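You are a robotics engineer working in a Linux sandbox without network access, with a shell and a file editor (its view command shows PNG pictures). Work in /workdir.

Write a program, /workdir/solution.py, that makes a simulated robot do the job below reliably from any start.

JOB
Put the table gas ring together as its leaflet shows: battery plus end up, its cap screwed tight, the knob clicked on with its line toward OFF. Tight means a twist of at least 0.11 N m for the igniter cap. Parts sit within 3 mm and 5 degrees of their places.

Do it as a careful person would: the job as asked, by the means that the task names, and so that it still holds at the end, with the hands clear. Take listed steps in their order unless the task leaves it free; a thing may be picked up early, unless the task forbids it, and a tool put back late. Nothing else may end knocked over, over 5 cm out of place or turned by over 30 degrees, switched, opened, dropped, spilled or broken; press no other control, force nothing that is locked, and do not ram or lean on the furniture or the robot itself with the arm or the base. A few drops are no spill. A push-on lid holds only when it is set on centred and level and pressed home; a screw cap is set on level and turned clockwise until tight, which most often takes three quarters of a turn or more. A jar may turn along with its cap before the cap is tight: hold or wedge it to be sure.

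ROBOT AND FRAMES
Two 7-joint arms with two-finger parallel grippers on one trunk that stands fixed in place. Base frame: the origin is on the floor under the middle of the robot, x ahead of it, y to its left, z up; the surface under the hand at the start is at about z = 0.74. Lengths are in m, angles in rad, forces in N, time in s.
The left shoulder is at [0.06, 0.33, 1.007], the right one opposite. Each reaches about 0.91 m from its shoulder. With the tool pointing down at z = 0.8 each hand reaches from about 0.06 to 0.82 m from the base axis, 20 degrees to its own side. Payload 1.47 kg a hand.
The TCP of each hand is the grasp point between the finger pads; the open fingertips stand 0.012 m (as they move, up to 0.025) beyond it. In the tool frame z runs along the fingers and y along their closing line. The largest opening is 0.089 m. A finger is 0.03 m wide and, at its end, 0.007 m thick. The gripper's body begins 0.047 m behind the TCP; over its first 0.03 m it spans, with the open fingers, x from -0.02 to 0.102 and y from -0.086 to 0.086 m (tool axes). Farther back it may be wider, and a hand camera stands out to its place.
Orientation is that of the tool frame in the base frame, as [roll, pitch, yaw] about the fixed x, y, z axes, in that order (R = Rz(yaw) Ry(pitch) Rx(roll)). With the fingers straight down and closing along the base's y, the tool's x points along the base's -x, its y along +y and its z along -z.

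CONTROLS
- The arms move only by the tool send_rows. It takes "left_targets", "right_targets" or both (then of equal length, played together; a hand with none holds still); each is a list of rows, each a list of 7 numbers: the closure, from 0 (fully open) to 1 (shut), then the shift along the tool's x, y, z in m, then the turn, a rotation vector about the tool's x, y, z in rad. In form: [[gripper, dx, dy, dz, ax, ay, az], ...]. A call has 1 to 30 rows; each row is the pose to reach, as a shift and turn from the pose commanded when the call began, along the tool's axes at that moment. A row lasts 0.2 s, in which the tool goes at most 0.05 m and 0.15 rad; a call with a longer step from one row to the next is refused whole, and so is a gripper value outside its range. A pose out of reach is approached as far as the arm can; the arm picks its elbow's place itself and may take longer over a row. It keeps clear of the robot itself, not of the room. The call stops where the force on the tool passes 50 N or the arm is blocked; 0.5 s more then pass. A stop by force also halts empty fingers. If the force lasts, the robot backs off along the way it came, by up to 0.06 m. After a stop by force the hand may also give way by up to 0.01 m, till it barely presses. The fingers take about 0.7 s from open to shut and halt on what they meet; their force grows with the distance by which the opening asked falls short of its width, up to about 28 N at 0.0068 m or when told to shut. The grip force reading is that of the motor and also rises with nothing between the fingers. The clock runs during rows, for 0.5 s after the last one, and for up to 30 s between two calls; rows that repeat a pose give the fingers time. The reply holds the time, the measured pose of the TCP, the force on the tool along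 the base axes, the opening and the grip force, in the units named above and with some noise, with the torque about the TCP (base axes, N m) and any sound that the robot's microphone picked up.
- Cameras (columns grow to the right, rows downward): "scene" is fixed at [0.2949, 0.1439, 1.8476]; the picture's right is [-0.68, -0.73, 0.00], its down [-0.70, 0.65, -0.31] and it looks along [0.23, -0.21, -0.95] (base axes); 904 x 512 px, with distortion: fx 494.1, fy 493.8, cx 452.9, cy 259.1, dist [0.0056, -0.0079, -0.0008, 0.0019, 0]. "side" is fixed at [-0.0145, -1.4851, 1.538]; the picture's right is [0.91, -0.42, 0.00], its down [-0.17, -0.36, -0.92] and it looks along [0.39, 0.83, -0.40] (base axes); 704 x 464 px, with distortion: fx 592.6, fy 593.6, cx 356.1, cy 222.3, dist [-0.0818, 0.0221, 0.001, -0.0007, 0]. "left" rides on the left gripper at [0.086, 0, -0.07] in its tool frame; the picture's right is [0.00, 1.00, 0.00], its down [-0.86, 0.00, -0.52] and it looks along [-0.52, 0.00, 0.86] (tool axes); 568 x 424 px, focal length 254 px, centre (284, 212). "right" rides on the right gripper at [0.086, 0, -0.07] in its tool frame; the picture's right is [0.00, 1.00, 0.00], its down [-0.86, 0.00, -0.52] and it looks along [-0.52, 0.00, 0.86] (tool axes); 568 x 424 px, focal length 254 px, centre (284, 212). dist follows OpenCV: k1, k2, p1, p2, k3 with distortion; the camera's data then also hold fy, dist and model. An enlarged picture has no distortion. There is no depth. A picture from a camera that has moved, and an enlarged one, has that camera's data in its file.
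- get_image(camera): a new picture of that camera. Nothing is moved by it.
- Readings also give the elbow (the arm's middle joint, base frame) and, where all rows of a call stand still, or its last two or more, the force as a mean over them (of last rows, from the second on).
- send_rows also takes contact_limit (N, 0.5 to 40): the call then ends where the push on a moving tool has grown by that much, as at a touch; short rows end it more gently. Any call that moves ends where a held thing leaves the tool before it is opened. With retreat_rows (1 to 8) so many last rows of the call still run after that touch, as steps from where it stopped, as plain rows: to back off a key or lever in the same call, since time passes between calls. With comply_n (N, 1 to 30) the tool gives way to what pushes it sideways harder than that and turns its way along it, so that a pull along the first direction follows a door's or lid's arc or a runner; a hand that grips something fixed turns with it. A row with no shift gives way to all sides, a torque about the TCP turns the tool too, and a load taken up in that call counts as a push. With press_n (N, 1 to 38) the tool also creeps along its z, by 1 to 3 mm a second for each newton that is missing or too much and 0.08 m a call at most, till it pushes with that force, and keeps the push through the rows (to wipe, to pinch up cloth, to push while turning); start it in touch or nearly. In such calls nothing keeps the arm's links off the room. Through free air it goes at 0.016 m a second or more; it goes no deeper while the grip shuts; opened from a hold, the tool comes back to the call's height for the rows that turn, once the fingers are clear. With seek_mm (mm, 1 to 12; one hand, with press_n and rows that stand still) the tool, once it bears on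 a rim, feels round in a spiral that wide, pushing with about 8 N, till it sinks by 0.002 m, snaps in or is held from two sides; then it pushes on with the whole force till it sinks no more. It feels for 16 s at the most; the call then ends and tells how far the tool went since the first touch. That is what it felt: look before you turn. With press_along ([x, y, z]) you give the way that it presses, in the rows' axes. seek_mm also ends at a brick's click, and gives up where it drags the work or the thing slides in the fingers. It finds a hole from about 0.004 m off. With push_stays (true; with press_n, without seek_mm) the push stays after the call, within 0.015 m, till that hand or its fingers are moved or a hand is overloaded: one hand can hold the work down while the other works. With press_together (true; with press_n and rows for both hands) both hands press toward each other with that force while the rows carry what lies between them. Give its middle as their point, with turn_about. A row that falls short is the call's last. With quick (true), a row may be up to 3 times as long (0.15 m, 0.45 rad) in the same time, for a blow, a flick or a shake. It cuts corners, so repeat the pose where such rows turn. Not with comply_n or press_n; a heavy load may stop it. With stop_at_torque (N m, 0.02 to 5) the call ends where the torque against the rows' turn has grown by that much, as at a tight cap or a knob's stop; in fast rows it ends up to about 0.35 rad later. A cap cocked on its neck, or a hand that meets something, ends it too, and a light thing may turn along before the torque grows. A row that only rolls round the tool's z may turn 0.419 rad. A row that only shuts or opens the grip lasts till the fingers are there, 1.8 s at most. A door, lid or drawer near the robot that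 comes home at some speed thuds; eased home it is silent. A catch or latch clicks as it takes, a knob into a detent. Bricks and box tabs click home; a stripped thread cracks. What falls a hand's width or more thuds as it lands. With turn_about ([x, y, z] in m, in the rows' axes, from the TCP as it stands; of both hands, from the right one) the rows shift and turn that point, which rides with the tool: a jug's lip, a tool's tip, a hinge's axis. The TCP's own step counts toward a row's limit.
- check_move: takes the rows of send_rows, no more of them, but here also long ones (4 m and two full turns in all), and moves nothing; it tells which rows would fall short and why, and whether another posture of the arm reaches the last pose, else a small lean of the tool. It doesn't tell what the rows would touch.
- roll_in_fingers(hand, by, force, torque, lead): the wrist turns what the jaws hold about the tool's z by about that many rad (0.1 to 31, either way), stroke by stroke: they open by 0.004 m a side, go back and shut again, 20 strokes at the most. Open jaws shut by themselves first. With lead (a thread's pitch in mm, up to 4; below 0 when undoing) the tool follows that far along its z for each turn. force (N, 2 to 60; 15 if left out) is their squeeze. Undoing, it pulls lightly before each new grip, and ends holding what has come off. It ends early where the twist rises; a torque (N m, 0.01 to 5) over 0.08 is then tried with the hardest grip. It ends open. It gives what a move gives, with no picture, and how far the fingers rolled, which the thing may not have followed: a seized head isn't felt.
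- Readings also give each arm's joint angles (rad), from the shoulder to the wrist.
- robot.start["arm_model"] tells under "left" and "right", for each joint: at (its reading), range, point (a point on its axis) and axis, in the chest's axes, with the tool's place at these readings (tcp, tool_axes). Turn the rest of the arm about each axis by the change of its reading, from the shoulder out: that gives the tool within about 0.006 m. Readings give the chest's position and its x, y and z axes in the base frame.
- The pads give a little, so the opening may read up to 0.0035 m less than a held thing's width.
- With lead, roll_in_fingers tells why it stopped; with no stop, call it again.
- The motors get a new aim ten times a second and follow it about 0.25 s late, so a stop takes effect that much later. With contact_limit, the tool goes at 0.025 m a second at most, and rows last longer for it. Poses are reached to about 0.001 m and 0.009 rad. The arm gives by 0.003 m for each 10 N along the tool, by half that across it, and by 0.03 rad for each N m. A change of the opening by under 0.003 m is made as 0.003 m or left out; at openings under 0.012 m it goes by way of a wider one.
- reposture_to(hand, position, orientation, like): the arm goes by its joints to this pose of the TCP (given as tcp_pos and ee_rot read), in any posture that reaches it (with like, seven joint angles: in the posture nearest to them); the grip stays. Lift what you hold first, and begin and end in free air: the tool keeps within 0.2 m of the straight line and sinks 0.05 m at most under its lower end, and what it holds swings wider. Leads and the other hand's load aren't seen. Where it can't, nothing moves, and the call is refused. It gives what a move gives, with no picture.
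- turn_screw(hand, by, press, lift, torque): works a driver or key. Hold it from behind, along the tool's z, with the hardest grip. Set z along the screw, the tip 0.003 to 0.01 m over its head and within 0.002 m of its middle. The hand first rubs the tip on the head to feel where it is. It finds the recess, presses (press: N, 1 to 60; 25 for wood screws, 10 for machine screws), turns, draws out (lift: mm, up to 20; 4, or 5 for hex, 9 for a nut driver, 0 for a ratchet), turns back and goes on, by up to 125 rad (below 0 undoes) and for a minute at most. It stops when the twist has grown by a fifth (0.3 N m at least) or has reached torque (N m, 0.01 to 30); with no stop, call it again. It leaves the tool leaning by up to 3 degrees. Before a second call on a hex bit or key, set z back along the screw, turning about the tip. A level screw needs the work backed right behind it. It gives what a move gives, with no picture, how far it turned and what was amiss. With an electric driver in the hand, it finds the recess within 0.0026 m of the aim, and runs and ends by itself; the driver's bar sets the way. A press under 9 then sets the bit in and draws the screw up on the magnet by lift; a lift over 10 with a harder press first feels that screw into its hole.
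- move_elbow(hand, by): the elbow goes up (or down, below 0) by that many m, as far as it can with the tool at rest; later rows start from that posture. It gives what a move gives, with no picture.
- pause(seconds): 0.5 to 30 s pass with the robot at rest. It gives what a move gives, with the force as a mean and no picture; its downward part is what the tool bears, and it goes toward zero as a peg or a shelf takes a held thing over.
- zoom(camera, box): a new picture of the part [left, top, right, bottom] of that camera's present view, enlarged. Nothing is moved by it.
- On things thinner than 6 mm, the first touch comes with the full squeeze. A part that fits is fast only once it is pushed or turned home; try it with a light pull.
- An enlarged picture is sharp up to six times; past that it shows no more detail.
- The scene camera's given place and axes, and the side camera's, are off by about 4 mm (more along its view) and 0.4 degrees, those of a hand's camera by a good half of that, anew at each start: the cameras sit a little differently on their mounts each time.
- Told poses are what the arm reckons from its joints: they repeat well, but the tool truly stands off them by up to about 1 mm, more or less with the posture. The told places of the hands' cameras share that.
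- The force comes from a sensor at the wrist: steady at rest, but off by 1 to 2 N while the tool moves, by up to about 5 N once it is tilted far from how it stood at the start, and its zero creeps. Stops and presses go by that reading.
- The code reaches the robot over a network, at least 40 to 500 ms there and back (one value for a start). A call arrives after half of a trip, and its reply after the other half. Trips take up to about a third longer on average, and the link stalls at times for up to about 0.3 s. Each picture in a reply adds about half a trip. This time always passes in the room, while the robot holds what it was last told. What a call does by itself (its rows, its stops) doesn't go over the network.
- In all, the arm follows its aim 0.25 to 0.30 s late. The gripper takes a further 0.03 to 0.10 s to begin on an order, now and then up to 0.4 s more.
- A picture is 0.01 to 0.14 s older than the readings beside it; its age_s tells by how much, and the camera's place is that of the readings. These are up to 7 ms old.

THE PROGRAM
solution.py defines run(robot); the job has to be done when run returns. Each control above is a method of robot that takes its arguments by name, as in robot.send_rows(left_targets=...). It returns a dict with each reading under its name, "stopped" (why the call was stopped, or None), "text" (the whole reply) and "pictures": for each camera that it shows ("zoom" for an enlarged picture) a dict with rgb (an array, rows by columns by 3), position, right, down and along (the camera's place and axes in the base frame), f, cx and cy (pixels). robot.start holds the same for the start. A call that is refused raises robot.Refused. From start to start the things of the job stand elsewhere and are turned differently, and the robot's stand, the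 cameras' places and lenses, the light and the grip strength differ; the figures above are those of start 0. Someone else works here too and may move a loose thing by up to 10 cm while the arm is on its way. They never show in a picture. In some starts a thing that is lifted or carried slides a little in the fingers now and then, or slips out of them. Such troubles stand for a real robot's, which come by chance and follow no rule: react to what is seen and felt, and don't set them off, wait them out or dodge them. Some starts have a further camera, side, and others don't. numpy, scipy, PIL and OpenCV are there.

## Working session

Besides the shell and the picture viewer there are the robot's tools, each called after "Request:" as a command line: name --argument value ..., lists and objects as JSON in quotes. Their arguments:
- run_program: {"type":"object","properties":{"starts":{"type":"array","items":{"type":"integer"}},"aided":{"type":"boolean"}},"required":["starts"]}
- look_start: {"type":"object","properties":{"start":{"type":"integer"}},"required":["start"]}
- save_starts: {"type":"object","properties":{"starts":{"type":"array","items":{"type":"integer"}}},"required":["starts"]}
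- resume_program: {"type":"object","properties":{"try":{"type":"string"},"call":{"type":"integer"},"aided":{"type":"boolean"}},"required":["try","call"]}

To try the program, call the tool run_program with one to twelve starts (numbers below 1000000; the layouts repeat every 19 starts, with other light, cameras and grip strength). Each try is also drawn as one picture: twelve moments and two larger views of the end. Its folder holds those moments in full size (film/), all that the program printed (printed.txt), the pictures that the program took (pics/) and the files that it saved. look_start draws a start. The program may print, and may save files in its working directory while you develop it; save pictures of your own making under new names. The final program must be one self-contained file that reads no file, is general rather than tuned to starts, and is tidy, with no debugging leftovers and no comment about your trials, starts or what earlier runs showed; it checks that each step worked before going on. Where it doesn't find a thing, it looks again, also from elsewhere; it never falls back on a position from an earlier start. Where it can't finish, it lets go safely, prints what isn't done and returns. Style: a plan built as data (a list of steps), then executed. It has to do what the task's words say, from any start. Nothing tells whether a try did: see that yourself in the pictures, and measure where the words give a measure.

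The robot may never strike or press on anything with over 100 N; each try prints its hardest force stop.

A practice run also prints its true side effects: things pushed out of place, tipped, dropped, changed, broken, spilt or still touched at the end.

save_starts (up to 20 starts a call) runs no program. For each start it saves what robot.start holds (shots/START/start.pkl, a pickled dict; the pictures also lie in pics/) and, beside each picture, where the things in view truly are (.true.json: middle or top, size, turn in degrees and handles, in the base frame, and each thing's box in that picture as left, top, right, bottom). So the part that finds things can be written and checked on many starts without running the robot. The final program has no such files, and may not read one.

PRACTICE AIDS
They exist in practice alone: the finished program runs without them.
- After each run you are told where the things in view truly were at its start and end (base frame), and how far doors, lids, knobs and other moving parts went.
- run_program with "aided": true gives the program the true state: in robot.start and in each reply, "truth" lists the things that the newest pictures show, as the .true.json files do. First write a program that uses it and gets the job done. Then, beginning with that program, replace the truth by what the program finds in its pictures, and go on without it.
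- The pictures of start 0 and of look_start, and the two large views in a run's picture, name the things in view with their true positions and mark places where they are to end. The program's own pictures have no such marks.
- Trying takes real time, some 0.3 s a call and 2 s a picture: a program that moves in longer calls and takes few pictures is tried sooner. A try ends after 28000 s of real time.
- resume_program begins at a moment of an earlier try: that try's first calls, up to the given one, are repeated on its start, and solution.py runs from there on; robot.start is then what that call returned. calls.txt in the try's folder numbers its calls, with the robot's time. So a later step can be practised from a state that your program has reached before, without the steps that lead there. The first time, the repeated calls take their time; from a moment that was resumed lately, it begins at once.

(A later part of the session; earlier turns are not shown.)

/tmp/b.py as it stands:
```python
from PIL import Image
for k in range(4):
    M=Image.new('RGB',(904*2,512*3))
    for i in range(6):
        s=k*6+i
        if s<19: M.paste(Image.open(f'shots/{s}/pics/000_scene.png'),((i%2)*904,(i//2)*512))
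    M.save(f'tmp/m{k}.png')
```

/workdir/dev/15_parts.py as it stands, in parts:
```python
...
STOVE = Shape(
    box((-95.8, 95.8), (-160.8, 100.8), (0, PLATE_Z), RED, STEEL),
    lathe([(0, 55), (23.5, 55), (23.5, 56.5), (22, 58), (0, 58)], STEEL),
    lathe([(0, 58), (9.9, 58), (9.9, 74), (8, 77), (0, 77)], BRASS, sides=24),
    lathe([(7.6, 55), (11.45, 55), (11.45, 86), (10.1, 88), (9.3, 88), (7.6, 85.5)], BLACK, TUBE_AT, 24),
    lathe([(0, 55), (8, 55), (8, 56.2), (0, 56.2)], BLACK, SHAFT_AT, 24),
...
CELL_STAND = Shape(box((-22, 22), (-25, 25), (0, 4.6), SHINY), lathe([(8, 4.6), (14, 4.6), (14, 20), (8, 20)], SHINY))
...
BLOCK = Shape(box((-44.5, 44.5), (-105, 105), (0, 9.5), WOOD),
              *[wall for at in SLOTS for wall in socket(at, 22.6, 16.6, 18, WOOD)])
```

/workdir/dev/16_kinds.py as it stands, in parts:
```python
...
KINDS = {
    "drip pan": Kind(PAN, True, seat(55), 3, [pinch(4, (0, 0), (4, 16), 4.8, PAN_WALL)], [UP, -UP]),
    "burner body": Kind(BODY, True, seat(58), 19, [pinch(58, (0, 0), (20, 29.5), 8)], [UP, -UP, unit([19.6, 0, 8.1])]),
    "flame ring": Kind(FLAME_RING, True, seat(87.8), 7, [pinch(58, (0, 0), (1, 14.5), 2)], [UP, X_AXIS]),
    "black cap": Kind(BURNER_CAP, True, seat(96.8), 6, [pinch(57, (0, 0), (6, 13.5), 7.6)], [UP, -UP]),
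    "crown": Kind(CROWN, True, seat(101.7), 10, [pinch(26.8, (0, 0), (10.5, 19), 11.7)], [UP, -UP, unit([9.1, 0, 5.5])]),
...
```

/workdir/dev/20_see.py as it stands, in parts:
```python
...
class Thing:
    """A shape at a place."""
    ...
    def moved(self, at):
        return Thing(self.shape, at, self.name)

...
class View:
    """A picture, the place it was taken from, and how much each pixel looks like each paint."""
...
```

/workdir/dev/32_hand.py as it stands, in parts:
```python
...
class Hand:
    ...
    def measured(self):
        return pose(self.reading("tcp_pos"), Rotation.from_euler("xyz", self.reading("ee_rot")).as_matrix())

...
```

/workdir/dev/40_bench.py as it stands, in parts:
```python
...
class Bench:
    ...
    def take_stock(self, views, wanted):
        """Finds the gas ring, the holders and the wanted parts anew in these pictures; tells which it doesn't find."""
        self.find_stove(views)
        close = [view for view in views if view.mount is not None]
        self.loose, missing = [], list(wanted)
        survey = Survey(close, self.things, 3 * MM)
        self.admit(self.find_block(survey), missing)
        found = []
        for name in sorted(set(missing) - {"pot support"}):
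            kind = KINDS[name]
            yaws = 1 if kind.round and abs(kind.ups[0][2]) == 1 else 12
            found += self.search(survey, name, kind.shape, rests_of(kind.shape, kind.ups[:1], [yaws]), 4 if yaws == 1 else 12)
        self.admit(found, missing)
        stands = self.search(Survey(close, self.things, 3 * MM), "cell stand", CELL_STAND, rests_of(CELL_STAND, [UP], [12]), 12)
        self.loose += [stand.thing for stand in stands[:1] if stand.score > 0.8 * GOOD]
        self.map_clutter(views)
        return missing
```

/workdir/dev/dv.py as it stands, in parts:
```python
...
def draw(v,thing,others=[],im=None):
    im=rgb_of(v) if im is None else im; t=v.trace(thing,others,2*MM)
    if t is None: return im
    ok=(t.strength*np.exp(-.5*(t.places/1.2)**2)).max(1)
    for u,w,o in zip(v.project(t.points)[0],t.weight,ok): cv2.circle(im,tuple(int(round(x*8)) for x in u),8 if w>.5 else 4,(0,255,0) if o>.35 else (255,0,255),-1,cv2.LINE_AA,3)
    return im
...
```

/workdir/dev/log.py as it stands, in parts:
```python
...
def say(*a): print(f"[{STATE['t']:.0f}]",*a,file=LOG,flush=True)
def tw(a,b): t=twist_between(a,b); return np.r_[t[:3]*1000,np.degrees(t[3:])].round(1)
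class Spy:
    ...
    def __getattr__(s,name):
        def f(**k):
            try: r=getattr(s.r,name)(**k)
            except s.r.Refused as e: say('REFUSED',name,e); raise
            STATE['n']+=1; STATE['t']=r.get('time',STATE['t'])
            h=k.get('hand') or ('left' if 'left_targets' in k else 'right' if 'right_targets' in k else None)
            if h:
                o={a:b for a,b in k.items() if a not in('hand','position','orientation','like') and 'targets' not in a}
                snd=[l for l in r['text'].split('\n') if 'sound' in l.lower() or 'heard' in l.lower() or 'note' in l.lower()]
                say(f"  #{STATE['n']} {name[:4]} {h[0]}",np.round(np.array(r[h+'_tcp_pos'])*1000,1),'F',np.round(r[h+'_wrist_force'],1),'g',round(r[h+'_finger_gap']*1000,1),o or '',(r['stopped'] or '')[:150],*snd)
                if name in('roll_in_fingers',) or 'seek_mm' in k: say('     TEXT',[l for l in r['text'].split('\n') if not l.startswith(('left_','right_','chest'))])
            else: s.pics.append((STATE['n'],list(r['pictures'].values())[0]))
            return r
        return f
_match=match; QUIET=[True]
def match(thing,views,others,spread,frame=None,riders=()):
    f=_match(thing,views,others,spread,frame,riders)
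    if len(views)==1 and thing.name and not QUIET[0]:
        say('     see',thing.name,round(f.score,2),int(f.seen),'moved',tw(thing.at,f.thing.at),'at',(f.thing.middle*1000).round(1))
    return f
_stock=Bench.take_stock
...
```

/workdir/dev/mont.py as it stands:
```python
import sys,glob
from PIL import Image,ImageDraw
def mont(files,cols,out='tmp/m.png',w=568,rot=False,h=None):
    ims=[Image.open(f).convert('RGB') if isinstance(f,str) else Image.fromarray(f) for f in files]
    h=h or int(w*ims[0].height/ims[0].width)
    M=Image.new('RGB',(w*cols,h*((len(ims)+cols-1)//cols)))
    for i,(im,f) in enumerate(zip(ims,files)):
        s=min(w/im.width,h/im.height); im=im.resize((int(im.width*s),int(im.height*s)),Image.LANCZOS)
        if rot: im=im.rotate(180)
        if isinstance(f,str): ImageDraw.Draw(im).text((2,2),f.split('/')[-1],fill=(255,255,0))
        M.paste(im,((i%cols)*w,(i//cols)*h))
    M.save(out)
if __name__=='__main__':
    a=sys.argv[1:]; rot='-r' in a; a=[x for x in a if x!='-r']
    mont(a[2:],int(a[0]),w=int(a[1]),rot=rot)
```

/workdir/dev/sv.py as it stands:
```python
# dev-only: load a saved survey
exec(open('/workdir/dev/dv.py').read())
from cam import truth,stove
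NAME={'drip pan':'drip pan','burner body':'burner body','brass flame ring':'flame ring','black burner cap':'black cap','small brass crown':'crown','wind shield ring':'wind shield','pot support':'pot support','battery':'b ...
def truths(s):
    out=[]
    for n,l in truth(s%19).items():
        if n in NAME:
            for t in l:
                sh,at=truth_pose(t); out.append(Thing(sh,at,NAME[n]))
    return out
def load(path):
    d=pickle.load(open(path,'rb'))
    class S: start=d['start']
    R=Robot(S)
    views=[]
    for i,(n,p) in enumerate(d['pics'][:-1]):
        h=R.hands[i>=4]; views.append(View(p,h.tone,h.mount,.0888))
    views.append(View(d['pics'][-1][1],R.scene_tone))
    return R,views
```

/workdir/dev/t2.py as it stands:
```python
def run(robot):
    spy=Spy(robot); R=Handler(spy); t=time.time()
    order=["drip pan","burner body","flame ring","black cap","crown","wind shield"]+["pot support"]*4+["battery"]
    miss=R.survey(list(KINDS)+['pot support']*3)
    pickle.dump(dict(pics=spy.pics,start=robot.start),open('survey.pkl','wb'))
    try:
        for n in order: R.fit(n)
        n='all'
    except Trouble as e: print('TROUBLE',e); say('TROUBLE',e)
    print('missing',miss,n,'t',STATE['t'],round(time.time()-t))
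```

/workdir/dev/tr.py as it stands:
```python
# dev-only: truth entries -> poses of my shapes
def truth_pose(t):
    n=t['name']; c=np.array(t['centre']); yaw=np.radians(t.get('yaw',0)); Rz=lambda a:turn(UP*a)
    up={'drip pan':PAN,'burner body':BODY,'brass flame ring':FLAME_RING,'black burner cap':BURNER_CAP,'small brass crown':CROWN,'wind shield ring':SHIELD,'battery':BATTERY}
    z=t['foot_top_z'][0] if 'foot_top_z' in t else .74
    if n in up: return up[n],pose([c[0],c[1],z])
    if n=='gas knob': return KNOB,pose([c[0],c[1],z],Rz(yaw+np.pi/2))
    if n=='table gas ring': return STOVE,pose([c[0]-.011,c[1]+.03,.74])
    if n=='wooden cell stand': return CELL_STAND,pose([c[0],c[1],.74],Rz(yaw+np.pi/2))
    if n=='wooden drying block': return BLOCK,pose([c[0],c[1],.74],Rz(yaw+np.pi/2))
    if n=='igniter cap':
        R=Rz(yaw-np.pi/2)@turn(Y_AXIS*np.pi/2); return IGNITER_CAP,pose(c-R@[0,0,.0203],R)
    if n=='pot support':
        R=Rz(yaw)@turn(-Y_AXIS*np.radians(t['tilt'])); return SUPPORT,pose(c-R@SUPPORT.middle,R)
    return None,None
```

```bash
cd /workdir
sed -n '/STOCK/,$p' runs/009_start2/log.txt | cut -c1-190 | grep -v "see burner\|see battery\|see knob\|see igni" | head -230
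```

```text
[43] STOCK missing [] 13 [('block', [672, -283, 753], np.float64(1.0)), ('pot support', [661, -205, 787], np.float64(1.0)), ('pot support', [668, -309, 788], np.float64(1.0)), ('pot support'
[43] LEG drip pan left 1.4 tilt 10 final [580.  41. 795.] 1 s
[61]   #29 repo r [ 300.8 -449.5 1130.6] F [ 0.1  0.3 -0.1] g 88.8  
[63]   #30 repo l [ 299.7  280.  1168.8] F [ 0.  -0.3 -0.3] g 88.8  
[65]   #31 repo l [ 450.   177.1 1269.3] F [-0.3  0.2 -0.1] g 88.8  
[67]   #32 repo l [699.9 240.6 868.4] F [-0.3  0.  -0.2] g 88.8  
[68]   #33 send l [700.  240.6 868.6] F [ 0.2  0.2 -0.5] g 17.5  
[68]      see drip pan 0.84 216 moved [-0.1 -0.9 -0.1  0.  -0.  -0. ] at [629.1 278.6 748.4]
[68]      see wind shield 0.65 195 moved [ 0.5 -0.7 -0.2  0.1  0.1  0.4] at [443.2 304.3 759.7]
[70]   #35 send l [700.6 239.8 868.9] F [-0.3  0.1 -0.7] g 17.5  
[75]   #36 send l [699.9 239.3 770.7] F [ 0.  -0.2 -0.6] g 17.5 {'contact_limit': 5.0} 
[76]   #37 send l [699.9 239.5 770.6] F [ 0.2  0.5 -0.7] g 4.0  
[77]   #38 send l [699.7 240.  795. ] F [ 0.1  0.3 -1.9] g 4.0  
[79]   #39 send l [700.7 239.9 868.4] F [-0.1  0.4 -2.1] g 4.0  
[79]      see drip pan 0.49 170 moved [ 0.4 -0.5 -1.7 -0.  -0.6  0. ] at [630.5 278.5 845. ]
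[81]   #41 repo l [580.1 -41.6 864.1] F [ 0.1 -0.8 -1.5] g 4.0  
[81]      see drip pan 0.68 137 moved [ 0.3 -0.2 -0.3 -0.   0.2  0. ] at [581.1  40.7 840.9]
[81]      see gas ring 0.84 191 moved [-0.2 -0.2  0.4 -0.1 -0.   0.1] at [580.1  10.6 784. ]
[83]   #43 send l [580.2 -40.4 836.8] F [ 0.   0.2 -1.7] g 4.0 {'contact_limit': 5.0} 
[83]      see drip pan 0.59 132 moved [ 0.3 -0.1 -0.2  0.1  0.2 -0. ] at [581.5  40.6 813.6]
[83]      see gas ring 0.81 172 moved [ 0.  -0.1  0.3  0.1 -0.2 -0. ] at [580.   10.5 784.3]
[85]   #45 send l [577.9 -40.6 837.7] F [ 0.   0.3 -1.6] g 4.0 {'contact_limit': 5.0} 
[85]      see drip pan 0.59 131 moved [ 0.4  0.1 -0.3  0.2  0.1 -0. ] at [579.3  40.1 814.3]
[85]      see gas ring 0.82 173 moved [ 0.2 -0.1  0.1  0.  -0.1  0. ] at [580.1  10.3 784.4]
[86]   #47 send l [578.3 -41.1 838.6] F [ 0.4  0.1 -1.7] g 4.0 {'contact_limit': 5.0} 
[86]      lacking 9.8
[88]   #48 send l [578.6 -40.3 826.9] F [ 0.1 -0.2  0.1] g 4.0 {'contact_limit': 5.0} 
[88]      lacking -1.6
[88]      lacking -1.6
[90]   #49 send l [578.5 -40.3 826. ] F [ 0.1  0.7 -0.6] g 12.7  
[92]   #50 send l [578.8 -41.1 879.8] F [ 0.2  0.5 -0.2] g 12.7  
[92]      see gas ring 0.82 274 moved [-0.2 -0.  -0.3 -0.1  0.1 -0. ] at [580.   10.3 784.1]
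[92]      see drip pan 0.71 132 moved [-0.2  0.  -0.3  0.4  0.5  0. ] at [579.9  40.2 803.4]
[92] LEG burner body right 0.5 tilt 0 final [580.  40. 798.] 1 s
[95]   #52 repo l [508.2  39.3 941.8] F [-0.2  0.2 -0.2] g 12.7  
[96]   #53 repo l [ 438.7  119.9 1005. ] F [ 0.   0.2 -0.3] g 12.7  
[98]   #54 repo l [ 369.   199.8 1067.8] F [0.  0.2 0.1] g 12.7  
[99]   #55 repo l [ 299.6  280.3 1130. ] F [ 0.   0.6 -0.2] g 12.7  
[101]   #56 repo r [ 484.5 -360.6  855. ] F [0.1 0.6 0.1] g 88.8  
[103]   #57 send r [ 483.3 -361.4  854.8] F [ 0.2  0.4 -0.1] g 72.0  
[103]      see pot support 0.0 0 moved [0. 0. 0. 0. 0. 0.] at [ 667.7 -308.5  787.7]
[103]      see pot support 0.0 0 moved [0. 0. 0. 0. 0. 0.] at [ 672.2 -360.2  787.2]
[103]      see flame ring 0.74 269 moved [-0.3 -0.3 -0.1  0.  -0.   0.2] at [ 570.9 -356.2  747. ]
[103]      see black cap 0.71 189 moved [-0.5 -0.3 -0.3  0.  -0.  -0. ] at [ 392.8 -426.8  746.8]
[103]      see crown 0.81 65 moved [ 0.2 -1.  -0.1  0.  -0.  -0.1] at [ 525.9 -200.8  750.6]
[105]   #59 send r [ 484.  -362.2  854.9] F [0.  0.2 0.3] g 72.0  
[109]   #60 send r [ 483.9 -361.9  776.7] F [ 0.3  0.3 -0.1] g 72.0 {'contact_limit': 5.0} 
[110]   #61 send r [ 483.9 -361.9  777. ] F [0.2 0.3 0.1] g 57.6  
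[112]   #62 send r [ 484.4 -362.3  801.7] F [-0.2  0.2 -1.2] g 57.6  
[114]   #63 send r [ 484.  -361.8  855.6] F [ 0.   0.5 -1. ] g 57.6  
[117]   #65 repo r [580.7  39.9 890.2] F [ 0.   0.2 -1.1] g 57.6  
[117]      see gas ring 0.68 317 moved [ 0.  -0.3 -0.7 -0.1 -0.1 -0. ] at [580.   10.1 783.5]
[119]   #67 send r [580.2  40.2 862.3] F [ 0.2  0.4 -1.1] g 57.6 {'contact_limit': 5.0} 
[119]      see gas ring 0.67 304 moved [-0.1 -0.2  0.1 -0.  -0.  -0. ] at [579.9   9.9 783.6]
[121]   #69 send r [580.5  41.6 863.3] F [ 0.1  0.1 -1. ] g 57.6 {'contact_limit': 5.0} 
[121]      lacking 26.5
[124]   #70 send r [580.3  41.  837.9] F [-0.3 -0.2 -0.3] g 57.6 {'contact_limit': 5.0} stopped in row 11 (right hand): the force on the tool changed by as much as was asked; the commanded p
[124]      lacking 1.1
[124]      lacking 1.1
[125]   #71 send r [581.1  41.7 838.1] F [ 0.2  0.3 -0.1] g 66.4  
[127]   #72 send r [579.8  42.  888.4] F [ 0.2  0.3 -0.2] g 66.4  
[127]      see gas ring 0.67 351 moved [ 0.   0.2 -0.1 -0.  -0.1 -0. ] at [579.8  10.1 783.5]
[127] LEG flame ring right 1.2 tilt 0 final [580.  40. 827.] 1 s
[131]   #74 repo r [ 575.8 -156.8  876.5] F [ 0.2  0.7 -0.1] g 66.4  
[133]   #75 repo r [ 571.4 -356.   863.2] F [-0.1  0.3  0.1] g 66.4  
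[134]   #76 send r [ 571.5 -355.9  863.4] F [0.3 0.5 0.1] g 71.6  
[134]      see flame ring 0.73 207 moved [-0.5  0.4 -0.1  0.  -0.  -0. ] at [ 570.7 -355.4  747.1]
[134]      see pot support 0.7 40 moved [-0.3  1.5 -0.   0.   0.   1.7] at [ 661.3 -203.8  787.1]
[134]      see pot support 0.7 106 moved [ 0.2  0.8 -0.2  0.   0.   2.1] at [ 668.  -308.8  787.6]
[134]      see pot support 0.71 101 moved [ 0.7  1.6 -0.1 -0.  -0.   1.4] at [ 665.2 -255.6  787. ]
[134]      see pot support 0.72 122 moved [-0.3 -0.2 -0.   0.   0.   0.6] at [ 671.9 -360.7  787.2]
[134]      see black cap 0.0 0 moved [0. 0. 0. 0. 0. 0.] at [ 393.3 -426.5  747.1]
[134]      see crown 0.8 75 moved [-0.1  0.3 -0.   0.   0.   0.1] at [ 525.5 -199.5  750.6]
[136]   #78 send r [ 570.9 -355.1  863.7] F [ 0.1  0.5 -0.1] g 71.6  
[141]   #79 send r [ 570.5 -355.3  763.1] F [ 0.   0.4 -0.1] g 71.6 {'contact_limit': 5.0} 
[142]   #80 send r [ 570.4 -355.3  763.3] F [0.  0.7 0.6] g 58.0  
[144]   #81 send r [ 570.2 -355.3  787.6] F [ 0.1  0.5 -1.3] g 58.0  
[146]   #82 send r [ 570.8 -355.1  863.3] F [ 0.3  0.2 -1.4] g 58.0  
[146]      see flame ring 0.7 295 moved [ 0.2  0.  -0.9 -0.1 -0.1 -0.2] at [ 571.2 -354.8  846.4]
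[149]   #84 repo r [579.7  38.8 894.1] F [-0.2  0.8 -1.1] g 58.0  
[149]      see flame ring 0.74 306 moved [ 0.2  0.7 -0.7  0.3 -0.2 -0. ] at [579.8  39.7 876.5]
[149]      see gas ring 0.55 367 moved [-0.4  0.3  0.   0.1 -0.   0.1] at [579.5  10.3 783.5]
[152]   #86 send r [579.3  41.  865.4] F [ 0.   0.6 -0.7] g 58.0 {'contact_limit': 5.0} 
[152]      see flame ring 0.65 304 moved [-0.  -0.   0.1 -0.3  0.1  0. ] at [579.1  42.  847.9]
[152]      see gas ring 0.51 354 moved [-0.1  0.2  0.5  0.1  0.2  0. ] at [579.5  10.4 783.9]
[154]   #88 send r [579.6  38.5 867.2] F [-0.1  0.5 -1. ] g 58.0 {'contact_limit': 5.0} 
[154]      see flame ring 0.68 305 moved [ 0.1  0.2 -0.2 -0.2 -0.   0. ] at [579.5  39.7 849.4]
[154]      see gas ring 0.52 349 moved [-0.2  0.2 -0.   0.  -0.   0. ] at [579.3  10.6 783.8]
[155]   #90 send r [579.   39.2 866.6] F [ 0.1  0.7 -1.2] g 58.0 {'contact_limit': 5.0} 
[155]      lacking 13.5
[157]   #91 send r [580.1  40.  854. ] F [0.  0.6 0.2] g 58.0 {'contact_limit': 5.0} stopped in row 6 (right hand): the force on the tool changed by as much as was asked; the commanded pose 
[157]      lacking 0.9
[157]      lacking 0.9
[159]   #92 send r [579.3  39.2 854.2] F [0.4 0.5 0.1] g 67.2  
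[160]   #93 send r [579.4  39.4 904.1] F [0.  0.7 0.2] g 67.2  
[160]      see gas ring 0.56 422 moved [ 0.2 -0.1  0.2 -0.3  0.2 -0.2] at [579.5  10.7 784.2]
[160]      see flame ring 0.57 230 moved [0.3 0.5 0.5 1.  0.1 0. ] at [580.1  41.2 836. ]
[160] LEG black cap right 1.8 tilt 0 final [580.  41. 837.] 0 s
[163]   #95 repo r [ 486.1 -194.6  886.8] F [-0.2  0.5  0.1] g 67.2  
[165]   #96 repo r [ 393.1 -426.4  869.5] F [0.3 0.3 0.1] g 67.2  
[167]   #97 send r [ 393.3 -426.3  869.3] F [-0.2  0.6 -0.2] g 71.2  
[167]      see black cap 0.69 205 moved [-0.8  0.1 -0.2 -0.   0.   0. ] at [ 392.5 -426.4  746.9]
[168]   #99 send r [ 393.3 -426.3  869.3] F [0.  0.8 0.3] g 71.2  
[173]   #100 send r [ 392.9 -426.4  768.7] F [0.  0.6 0.2] g 71.2 {'contact_limit': 5.0} 
[175]   #101 send r [ 392.8 -426.4  768.6] F [-0.2  0.9  0.3] g 56.8  
[176]   #102 send r [ 392.  -426.4  793.8] F [ 0.2  0.7 -1.1] g 56.8  
[178]   #103 send r [ 392.3 -426.1  868.9] F [-0.3  0.4 -1.5] g 56.8  
[178]      see black cap 0.68 222 moved [-0.4 -0.1 -1.   0.1  1.3 -0.2] at [ 392.6 -426.4  846.3]
[181]   #105 repo r [579.9  41.3 908.4] F [ 0.   0.1 -1.1] g 56.8  
[181]      see black cap 0.75 228 moved [ 0.1  0.2 -0.3 -0.4  0.1 -0. ] at [579.9  41.7 885.4]
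[181]      see gas ring 0.49 513 moved [-0.3 -0.2 -0.1 -0.2  0.2  0.2] at [579.4  10.7 784.1]
[184]   #107 send r [579.7  39.2 879.2] F [ 0.2  0.8 -0.8] g 56.8 {'contact_limit': 5.0} 
[184]      see black cap 0.73 218 moved [-0.1 -0.4  0.3 -0.3  0.1 -0. ] at [579.8  39.6 856.7]
[184]      see gas ring 0.54 428 moved [ 0.1 -0.3  0.2 -0.2  0.1  0.2] at [579.7  10.6 784.4]
[185]   #109 send r [579.7  41.5 880.3] F [-0.1  0.9 -0.8] g 56.8 {'contact_limit': 5.0} 
[185]      lacking 13.0
[187]   #110 send r [580.5  41.8 868.6] F [0.  0.7 0.8] g 56.8 {'contact_limit': 5.0} stopped in row 6 (right hand): the force on the tool changed by as much as was asked; the commanded pose
[187]      lacking 1.3
[187]      lacking 1.3
[189]   #111 send r [579.7  41.2 868.6] F [0.1 0.5 0.4] g 66.4  
[190]   #112 send r [580.   41.7 918.8] F [-0.1  0.5  0.3] g 66.4  
[190]      see gas ring 0.53 425 moved [-0.1 -0.  -0.4  0.1 -0.1 -0.1] at [579.5  10.4 783.9]
[190]      see black cap 0.44 245 moved [ 0.3  0.9  2.3 -0.4  0.2 -0. ] at [580.3  41.7 846.4]
[190] LEG crown right 1.1 tilt 0 final [580.  41. 841.] 1 s
[194]   #114 repo r [ 525.2 -200.   869.6] F [0.  0.4 0.2] g 66.4  
[195]   #115 send r [ 525.5 -199.9  869.7] F [0.2 0.8 0. ] g 40.4  
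[195]      see crown 0.74 68 moved [-0.7 -0.1 -0.  -0.  -0.   0. ] at [ 525.  -199.9  750.6]
[195]      see pot support 0.69 65 moved [-0.7  0.4 -0.  -0.  -0.   0.8] at [ 660.8 -204.6  787.1]
[195]      see pot support 0.7 81 moved [-0.6  0.1 -0.   0.  -0.   0.1] at [ 667.1 -308.4  787.7]
[195]      see pot support 0.85 159 moved [-0.8  0.2  0.1 -0.  -0.  -0.6] at [ 663.7 -256.   787.1]
[196]   #117 send r [ 525.5 -200.   869.7] F [0.2 0.6 0.1] g 40.4  
[201]   #118 send r [ 525.4 -199.6  776.3] F [-0.2  1.   0.6] g 40.4 {'contact_limit': 5.0} 
[202]   #119 send r [ 525.  -199.5  776.1] F [-0.1  0.9  0.2] g 26.8  
[204]   #120 send r [ 524.7 -199.7  801.3] F [-0.1  0.7 -0.1] g 26.8  
[206]   #121 send r [ 524.7 -199.6  869.6] F [-0.4  0.7 -0.5] g 26.8  
[206]      see crown 0.53 222 moved [-0.1 -0.1 -0.9 -0.   0.   0. ] at [ 524.9 -199.7  843.1]
[208]   #123 repo r [581.   41.2 924.4] F [-0.1  0.8 -0.3] g 26.8  
[208]      see crown 0.72 89 moved [ 0.1  0.5 -0.5  0.5 -0.1 -0. ] at [580.7  41.5 897.5]
[208]      see gas ring 0.42 634 moved [ 0.2  0.1  0.9 -0.2  0.2 -0.2] at [579.7  10.7 785. ]
[211]   #125 send r [580.2  41.1 896.4] F [ 0.   0.6 -0.4] g 26.8 {'contact_limit': 5.0} 
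[211]      see crown 0.76 83 moved [-0.  -0.5  0.2 -0.8  0.  -0. ] at [579.7  40.7 870.2]
[211]      see gas ring 0.42 578 moved [-0.3 -0.1 -0.3 -0.2  0.1 -0. ] at [579.4  10.7 784.8]
[212]   #127 send r [580.8  41.4 896.6] F [-0.4  0.8  0.1] g 26.8 {'contact_limit': 5.0} 
[212]      lacking 16.6
[215]   #128 send r [581.1  41.8 881.1] F [-0.6  0.8  1. ] g 26.8 {'contact_limit': 5.0} stopped in row 7 (right hand): the force on the tool changed by as much as was asked; the commanded p
[215]      lacking 1.1
[215]      lacking 1.1
[216]   #129 send r [581.2  41.8 881.1] F [-0.1  0.7  0.6] g 35.6  
[218]   #130 send r [580.5  41.4 930.7] F [-0.5  1.   0.6] g 35.6  
[218]      see gas ring 0.46 620 moved [ 0.1  0.1  0.8 -0.1  0.2 -0.1] at [579.5  10.9 785.6]
[218]      see crown 0.61 89 moved [ 0.2 -0.2  2.3  0.9 -0.1 -0. ] at [580.9  41.5 856.3]
[218] LEG wind shield right 2.1 tilt 15 final [580.  41. 799.] 1 s
[221]   #132 repo r [500.  148.2 895.5] F [-0.1  0.6  0.6] g 35.6  
[223]   #133 repo r [418.9 254.8 860.9] F [-0.2  0.6  0.2] g 35.6  
[224]   #134 send r [418.5 254.9 860.6] F [-0.4  0.8  0.8] g 17.5  
[224]      see wind shield 0.44 356 moved [-0.7 -1.6 -0.4  0.   0.1 -0. ] at [442.  303.3 759.5]
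[226]   #136 send r [417.6 253.  860.2] F [0.  0.6 0.6] g 17.5  
[229]   #137 send r [417.9 253.  784.4] F [-0.3  0.8  0.7] g 17.5 {'contact_limit': 5.0} 
[231]   #138 send r [417.8 252.9 784.5] F [-0.4  0.4  1. ] g 4.8  
[232]   #139 send r [417.9 252.5 809.8] F [-0.4  0.7 -0.8] g 4.8  
[234]   #140 send r [417.6 252.4 859.8] F [-0.3  0.8 -0.6] g 4.8  
[234]      see wind shield 0.32 242 moved [-0.9  0.4 -1.2  0.8 -0.   0. ] at [440.2 303.3 833.3]
[236]   #142 repo r [418.2 252.6 920.2] F [-0.2  0.7 -0.5] g 4.8  
[237]   #143 repo r [444.5 198.7 919.9] F [-0.5  0.6  0. ] g 4.8  
[238]   #144 repo r [471.7 144.5 920.3] F [ 0.1  0.5 -0.7] g 4.8  
[240]   #145 repo r [497.9  91.7 920.7] F [-1.   0.8 -0.1] g 4.8  
[241]   #146 repo r [524.4  38.  920.3] F [-0.9  0.7 -0.8] g 4.8  
[242]   #147 repo r [525.2  37.8 888.2] F [-0.2  0.6 -0.4] g 4.8  
[242]      see wind shield 0.45 239 moved [ 0.  -0.1  1.1  0.3 -0.4 -0. ] at [580.1  41.4 860.9]
[242]      see gas ring 0.45 364 moved [-0.4 -0.8  0.5 -0.   0.1 -0.1] at [579.1  10.1 786.1]
[244]   #149 send r [525.5  37.7 858.7] F [-0.2  0.5 -0.8] g 4.8 {'contact_limit': 5.0} 
[244]      see wind shield 0.43 189 moved [ 0.1  0.6 -0.4 -0.1 -0.1  0.1] at [580.2  41.6 830.9]
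[244]      see gas ring 0.53 578 moved [ 1.5  1.4 -0.3  0.1 -0.5  0.7] at [580.6  11.4 785.8]
[246]   #151 send r [525.6  36.8 859.1] F [-0.5  0.7 -0.6] g 4.8 {'contact_limit': 5.0} 
[246]      lacking 12.0
[248]   #152 send r [525.9  36.8 845.2] F [-0.5  0.6  1.2] g 4.8 {'contact_limit': 5.0} 
[248]      lacking -1.7
[248]      lacking -1.7
[249]   #153 send r [525.8  37.  844.2] F [-0.3  0.4  0.3] g 12.7  
[251]   #154 send r [525.4  36.8 897. ] F [-0.4  0.5  0.2] g 12.7  
[251]      see gas ring 0.54 701 moved [-0.6 -0.5 -0.2 -0.2  0.2  0.3] at [580.3  11.  785.7]
[251]      see wind shield 0.58 210 moved [-0.4 -1.2 -2.1  0.8 -0.8 -0. ] at [579.7  40.1 817.1]
[251] LEG pot support right 1.2 tilt 17 final [651. 113. 794.] 1 s
[255]   #156 repo r [ 600.3 -110.   885.6] F [-0.3  0.6  0.1] g 12.7  
[258]   #157 repo r [ 674.6 -256.8  875.4] F [-0.4  0.4  0.3] g 12.7  
[259]   #158 send r [ 674.7 -256.4  875.4] F [-0.2  0.4  0.3] g 22.0  
[259]      see pot support 0.5 109 moved [ 0.2  0.4 -0.1 -0.  -0.   0.4] at [ 664.7 -256.3  787. ]
[259]      see pot support 0.57 125 moved [-0.3 -0.1 -0.1  0.  -0.  -0.3] at [ 661.2 -204.5  787. ]
[259]      see pot support 0.43 123 moved [ 0.8 -0.1 -0.1 -0.  -0.   0.3] at [ 668.5 -308.7  787.6]
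[259]      see pot support 0.67 155 moved [-0.5 -0.6 -0.4 -0.  -0.   0.4] at [ 671.7 -360.9  786.8]
[260]   #160 send r [ 674.6 -256.4  875.4] F [-0.1  0.4  0.1] g 22.0  
[263]   #161 send r [ 674.2 -256.   829.7] F [-0.3  0.8  0.8] g 22.0 {'contact_limit': 5.0} 
[264]   #162 send r [ 674.4 -255.9  829.9] F [0.6 0.4 0.7] g 8.1  
[266]   #163 send r [ 673.6 -256.1  854.3] F [-0.2  0.6 -0.6] g 8.1  
[267]   #164 send r [ 673.7 -255.7  874.5] F [-0.3  0.2 -0.7] g 8.1  
[267]      see pot support 0.5 138 moved [ 0.9 -0.  -2.5 -0.  -1.6  0.1] at [ 663.5 -256.3  828.2]
[269]   #166 repo r [ 673.7 -255.9  934.6] F [-0.3  0.4 -0.7] g 8.1  
[271]   #167 repo r [642.5 105.5 933.7] F [-0.2  0.2 -0.8] g 8.1  
[271]      see pot support 0.73 57 moved [ 0.2 -0.1  0.2 -0.2 -0.1 -0.1] at [632.8  94.7 888.6]
[271]      see gas ring 0.64 417 moved [ 0.7 -0.6 -1.1  0.4 -0.3 -0.5] at [580.5  10.1 784.5]
[273]   #169 send r [643.  102.7 904.9] F [ 0.   0.6 -0.2] g 8.1 {'contact_limit': 5.0} 
[273]      see pot support 0.74 57 moved [-0.7 -0.4 -0.3 -0.2  0.4 -0. ] at [632.4  92.3 860.1]
[273]      see gas ring 0.65 393 moved [ 0.1  0.6  0.2  0.4 -0.3 -0.1] at [580.3  10.4 784.4]
[275]   #171 send r [641.4 103.  907.5] F [ 0.   0.5 -0.4] g 8.1 {'contact_limit': 5.0} 
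[275]      see pot support 0.74 48 moved [-0.7 -0.  -1.6  0.4  0.2 -0.1] at [631.   92.8 860.8]
[275]      see gas ring 0.63 396 moved [ 0.4  0.4  0.1  0.3 -0.2 -0. ] at [580.5  10.5 784.4]
[276]   #173 send r [642.9 102.8 909.8] F [-0.6  0.3 -0.5] g 8.1 {'contact_limit': 5.0} 
[276]      see pot support 0.75 47 moved [-0.2 -0.5 -1.2 -0.  -0.2  0. ] at [633.2  91.9 862. ]
[276]      see gas ring 0.66 395 moved [ 0.2  0.3 -0.4  0.2 -0.2  0. ] at [580.6  10.6 783.8]
[278]   #175 send r [643.1 102.7 911.9] F [-0.2  0.3 -0.5] g 8.1 {'contact_limit': 5.0} 
[278]      lacking 26.9
[281]   #176 send r [642.4 102.2 892.8] F [-0.6 -0.1 -0.1] g 8.1 {'contact_limit': 5.0} stopped in row 9 (right hand): the force on the tool changed by as much as was asked; the commanded po
[281]      lacking 7.7
[284]   #177 send r [641.2 101.2 876.3] F [-0.6  0.2  1.2] g 8.1 {'press_n': 8, 'seek_mm': 3, 'press_along': [-0.24352634067370277, 0.0003950829437863179, 0.9698942031518399]} stopped in row
[284]      TEXT ['time: 284.3', "right joints allow a turn about the tool's z of: [3.491, -3.142]", 'the right tool went since the first touch: [-0.0014, -0.0011, -0.0166]', 'stopped in row 
[284]      lacking -8.7
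[285]   #178 send r [641.2 101.2 876.2] F [-0.6  0.5  0.4] g 17.5  
[287]   #179 send r [641.  101.1 926.3] F [-0.3  0.4  0.5] g 17.5  
[287]      see gas ring 0.66 538 moved [ 0.1 -0.1 -0.  -0.2 -0.2  0. ] at [580.5  10.7 784. ]
[287]      see pot support 0.72 95 moved [-2.2 -1.7  0.4  0.7  0.2 -0.1] at [630.5  91.  836.2]
[287] TROUBLE the pot support doesn't lie as it should
```

```bash
cd /workdir && grep -h "TEXT" runs/009_start2/log.txt; tail -12 runs/009_start2/calls.txt | cut -c1-300; tail -14 runs/009_start4/log.txt | cut -c1-170; ls runs/009_start2/pics | tail -20; cat runs/009_start2/pics/168_zoom.json; python3 dev/mont.py 3 568 runs/009_start2/pics/{160_right,166_zoom,169_zoom,173_zoom,175_zoom,181_zoom}.png
```

```text
[284]      TEXT ['time: 284.3', "right joints allow a turn about the tool's z of: [3.491, -3.142]", 'the right tool went since the first touch: [-0.0014, -0.0011, -0.0166]', 'stopped in row 3 (right hand): it sank and bears again, or is held from two sides; the commanded pose is now the measured one']
169 273.3 s send_rows
170 273.5 s zoom
171 274.9 s send_rows
172 275.1 s zoom
173 276.5 s send_rows
174 276.9 s zoom
175 278.2 s send_rows
176 280.7 s send_rows
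177 284.3 s send_rows
178 285.4 s send_rows
179 287.4 s send_rows
180 287.7 s zoom
[242]      see gas ring 0.6 610 moved [-0.2  0.  -0.1  0.   0.2 -0.2] at [530.2   9.6 785.8]
[244]   #153 send r [586.2  33.6 862.2] F [-0.3 -0.3 -0.9] g 4.9 {'contact_limit': 5.0} 
[244]      see wind shield 0.5 199 moved [-0.3  0.4 -0.4 -0.   0.2  0. ] at [530.4  40.2 832.1]
[244]      see gas ring 0.6 611 moved [-0.   0.3  0.3  0.   0.  -0. ] at [530.2   9.8 786.1]
[246]   #155 send r [587.1  34.1 862.6] F [-0.6  0.4 -0.9] g 4.9 {'contact_limit': 5.0} 
[246]      lacking 12.6
[247]   #156 send r [586.   34.8 846.2] F [-2.1  0.6 -0.2] g 4.9 {'contact_limit': 5.0} 
[247]      lacking -3.5
[247]      lacking -3.5
[248]   #157 send r [586.7  34.5 846.1] F [-0.4  0.1  0.3] g 12.9  
[250]   #158 send r [586.6  33.6 902.2] F [-0.2 -0.1  0.3] g 12.9  
[250]      see gas ring 0.6 709 moved [-0.2 -0.5 -0.1 -0.2  0.   0.2] at [530.2   9.4 786.1]
[250]      see wind shield 0.7 212 moved [ 1.6 -1.5 -2.5  0.4 -0.4 -0. ] at [532.1  38.3 817.1]
[250] TROUBLE the wind shield doesn't lie as it should
176_zoom.json
176_zoom.png
178_zoom.json
178_zoom.png
184_zoom.json
184_zoom.png
188_right.json
188_right.png
195_zoom.json
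195_zoom.png
198_zoom.json
198_zoom.png
200_zoom.json
200_zoom.png
202_zoom.json
202_zoom.png
204_zoom.json
204_zoom.png
211_zoom.json
211_zoom.png
{"position": [0.5057, 0.2032, 0.905], "right": [-0.4872, -0.8733, 0.0021], "down": [-0.6028, 0.338, 0.7228], "along": [-0.632, 0.3508, -0.6911], "f": 352.1, "cx": 394.4, "cy": 129.6, "age_s": 0.035}Traceback (most recent call last):
  File "/workdir/dev/mont.py", line 15, in <module>
    mont(a[2:],int(a[0]),w=int(a[1]),rot=rot)
    ~~~~^^^^^^^^^^^^^^^^^^^^^^^^^^^^^^^^^^^^^
  File "/workdir/dev/mont.py", line 4, in mont
    ims=[Image.open(f).convert('RGB') if isinstance(f,str) else Image.fromarray(f) for f in files]
         ~~~~~~~~~~^^^
    fp = builtins.open(filename, "rb")
FileNotFoundError: [Errno 2] No such file or directory: 'runs/009_start2/pics/160_right.png'
```

```bash
cd /workdir && python3 - <<'E'
s=open('dev/log.py').read()
s=s.replace('''        say('     see',thing.name,round(f.score,2),int(f.seen),'moved',tw(thing.at,f.thing.at),'at',(f.thing.middle*1000).round(1))
''','''        v=views[0]; P=lambda l:[(t.name,t.at) for t in l]
        REC.append(dict(pic=STATE['pic'],tone=v.tone,mount=v.mount,gap=v.gap,name=thing.name,at=thing.at,others=P(others),riders=P(riders),spread=spread,frame=frame,found=f.thing.at,score=f.score,truth=STATE.get('truth')))
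        if f.seen>20: say(f'     see{len(REC)-1}',thing.name,round(f.score,2),int(f.seen),'moved',tw(thing.at,f.thing.at),'at',(f.thing.middle*1000).round(1),true_error(f.thing))
''').replace("_match=match;","""REC=[]
NAME={'brass flame ring':'flame ring','black burner cap':'black cap','small brass crown':'crown','wind shield ring':'wind shield','gas knob':'knob','table gas ring':'gas ring'}
def true_error(th):
    T=[t for t in STATE.get('truth') or [] if NAME.get(t['name'],t['name'])==th.name]
    if not T: return ''
    t=min(T,key=lambda t:np.linalg.norm(t['centre']-th.middle)); return f"ERR {((th.middle-t['centre'])*1000).round(1)} tilt {t.get('tilt')}/{np.degrees(np.arccos(th.at[2,2].clip(-1,1))):.1f}"
def dump(): pickle.dump(REC,open('rec.pkl','wb'))
_match=match;""")
s=s.replace("            else: s.pics.append((STATE['n'],list(r['pictures'].values())[0]))","            else: s.pics.append((STATE['n'],list(r['pictures'].values())[0])); STATE['pic']=len(s.pics)-1; STATE['truth']=r.get('truth')")
s=s.replace("(r['stopped'] or '')[:150]","(r['stopped'] or '').replace('the force on the tool changed by as much as was asked','TOUCH').replace('; the commanded pose is now the measured one','')[:200]")
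s=s.replace("if a not in('hand','position','orientation','like')","if a not in('hand','position','orientation','like','press_along')")
s+='''_call=Hand.call
def call(s,control,target=None,**k):
    r=_call(s,control,target,**k)
    if target is not None and not r and control=='send_rows' and 'press_n' not in k: say('        off',tw(target,s.measured()))
    return r
Hand.call=call
'''
open('dev/log.py','w').write(s)
E
cat > dev/rv.py <<'E'
# dev-only: replay recorded matches of a run
exec(open('/workdir/dev/dv.py').read())
import json
SH={n:k.shape for n,k in KINDS.items()}; SH.update({'block':BLOCK,'cell stand':CELL_STAND,'gas ring':STOVE})
def recs(run): return pickle.load(open(f'/workdir/runs/{run}/rec.pkl','rb'))
def picture(run,i):
    f=[x for x in sorted(glob.glob(f'/workdir/runs/{run}/pics/*.png'),key=lambda x:int(os.path.basename(x).split('_')[0])) if not os.path.basename(x).startswith('000')][i]
    p=json.load(open(f[:-3]+'json')); p['rgb']=cv2.imread(f)[...,::-1].copy(); return p
def replay(run,r):
    T=lambda l:[Thing(SH[n],a,n) for n,a in l]
    return View(picture(run,r['pic']),r['tone'],r['mount'],r['gap']),Thing(SH[r['name']],r['at'],r['name']),T(r['others']),T(r['riders'])
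def show(run,ids,cols=3):
    R=recs(run); ims=[]
    for i in ids:
        v,t,o,rd=replay(run,R[i]); ims.append(draw(v,t.moved(R[i]['found']),o+rd))
    mont(ims,cols,w=568)
if __name__=='__main__' and len(sys.argv)>2 and sys.argv[0].endswith('rv.py'): show(sys.argv[1],[int(a) for a in sys.argv[2:]])
E
f=$(ls runs/009_start2/pics/*.png | sort | tail -8); python3 dev/mont.py 3 568 $f runs/009_start2/film/$(ls runs/009_start2/film | tail -1); ls runs/009_start2/film
```

```text
00_0s.png
01_21s.png
02_38s.png
03_61s.png
04_81s.png
05_101s.png
06_124s.png
07_149s.png
08_176s.png
09_212s.png
10_251s.png
11_288s.png
```

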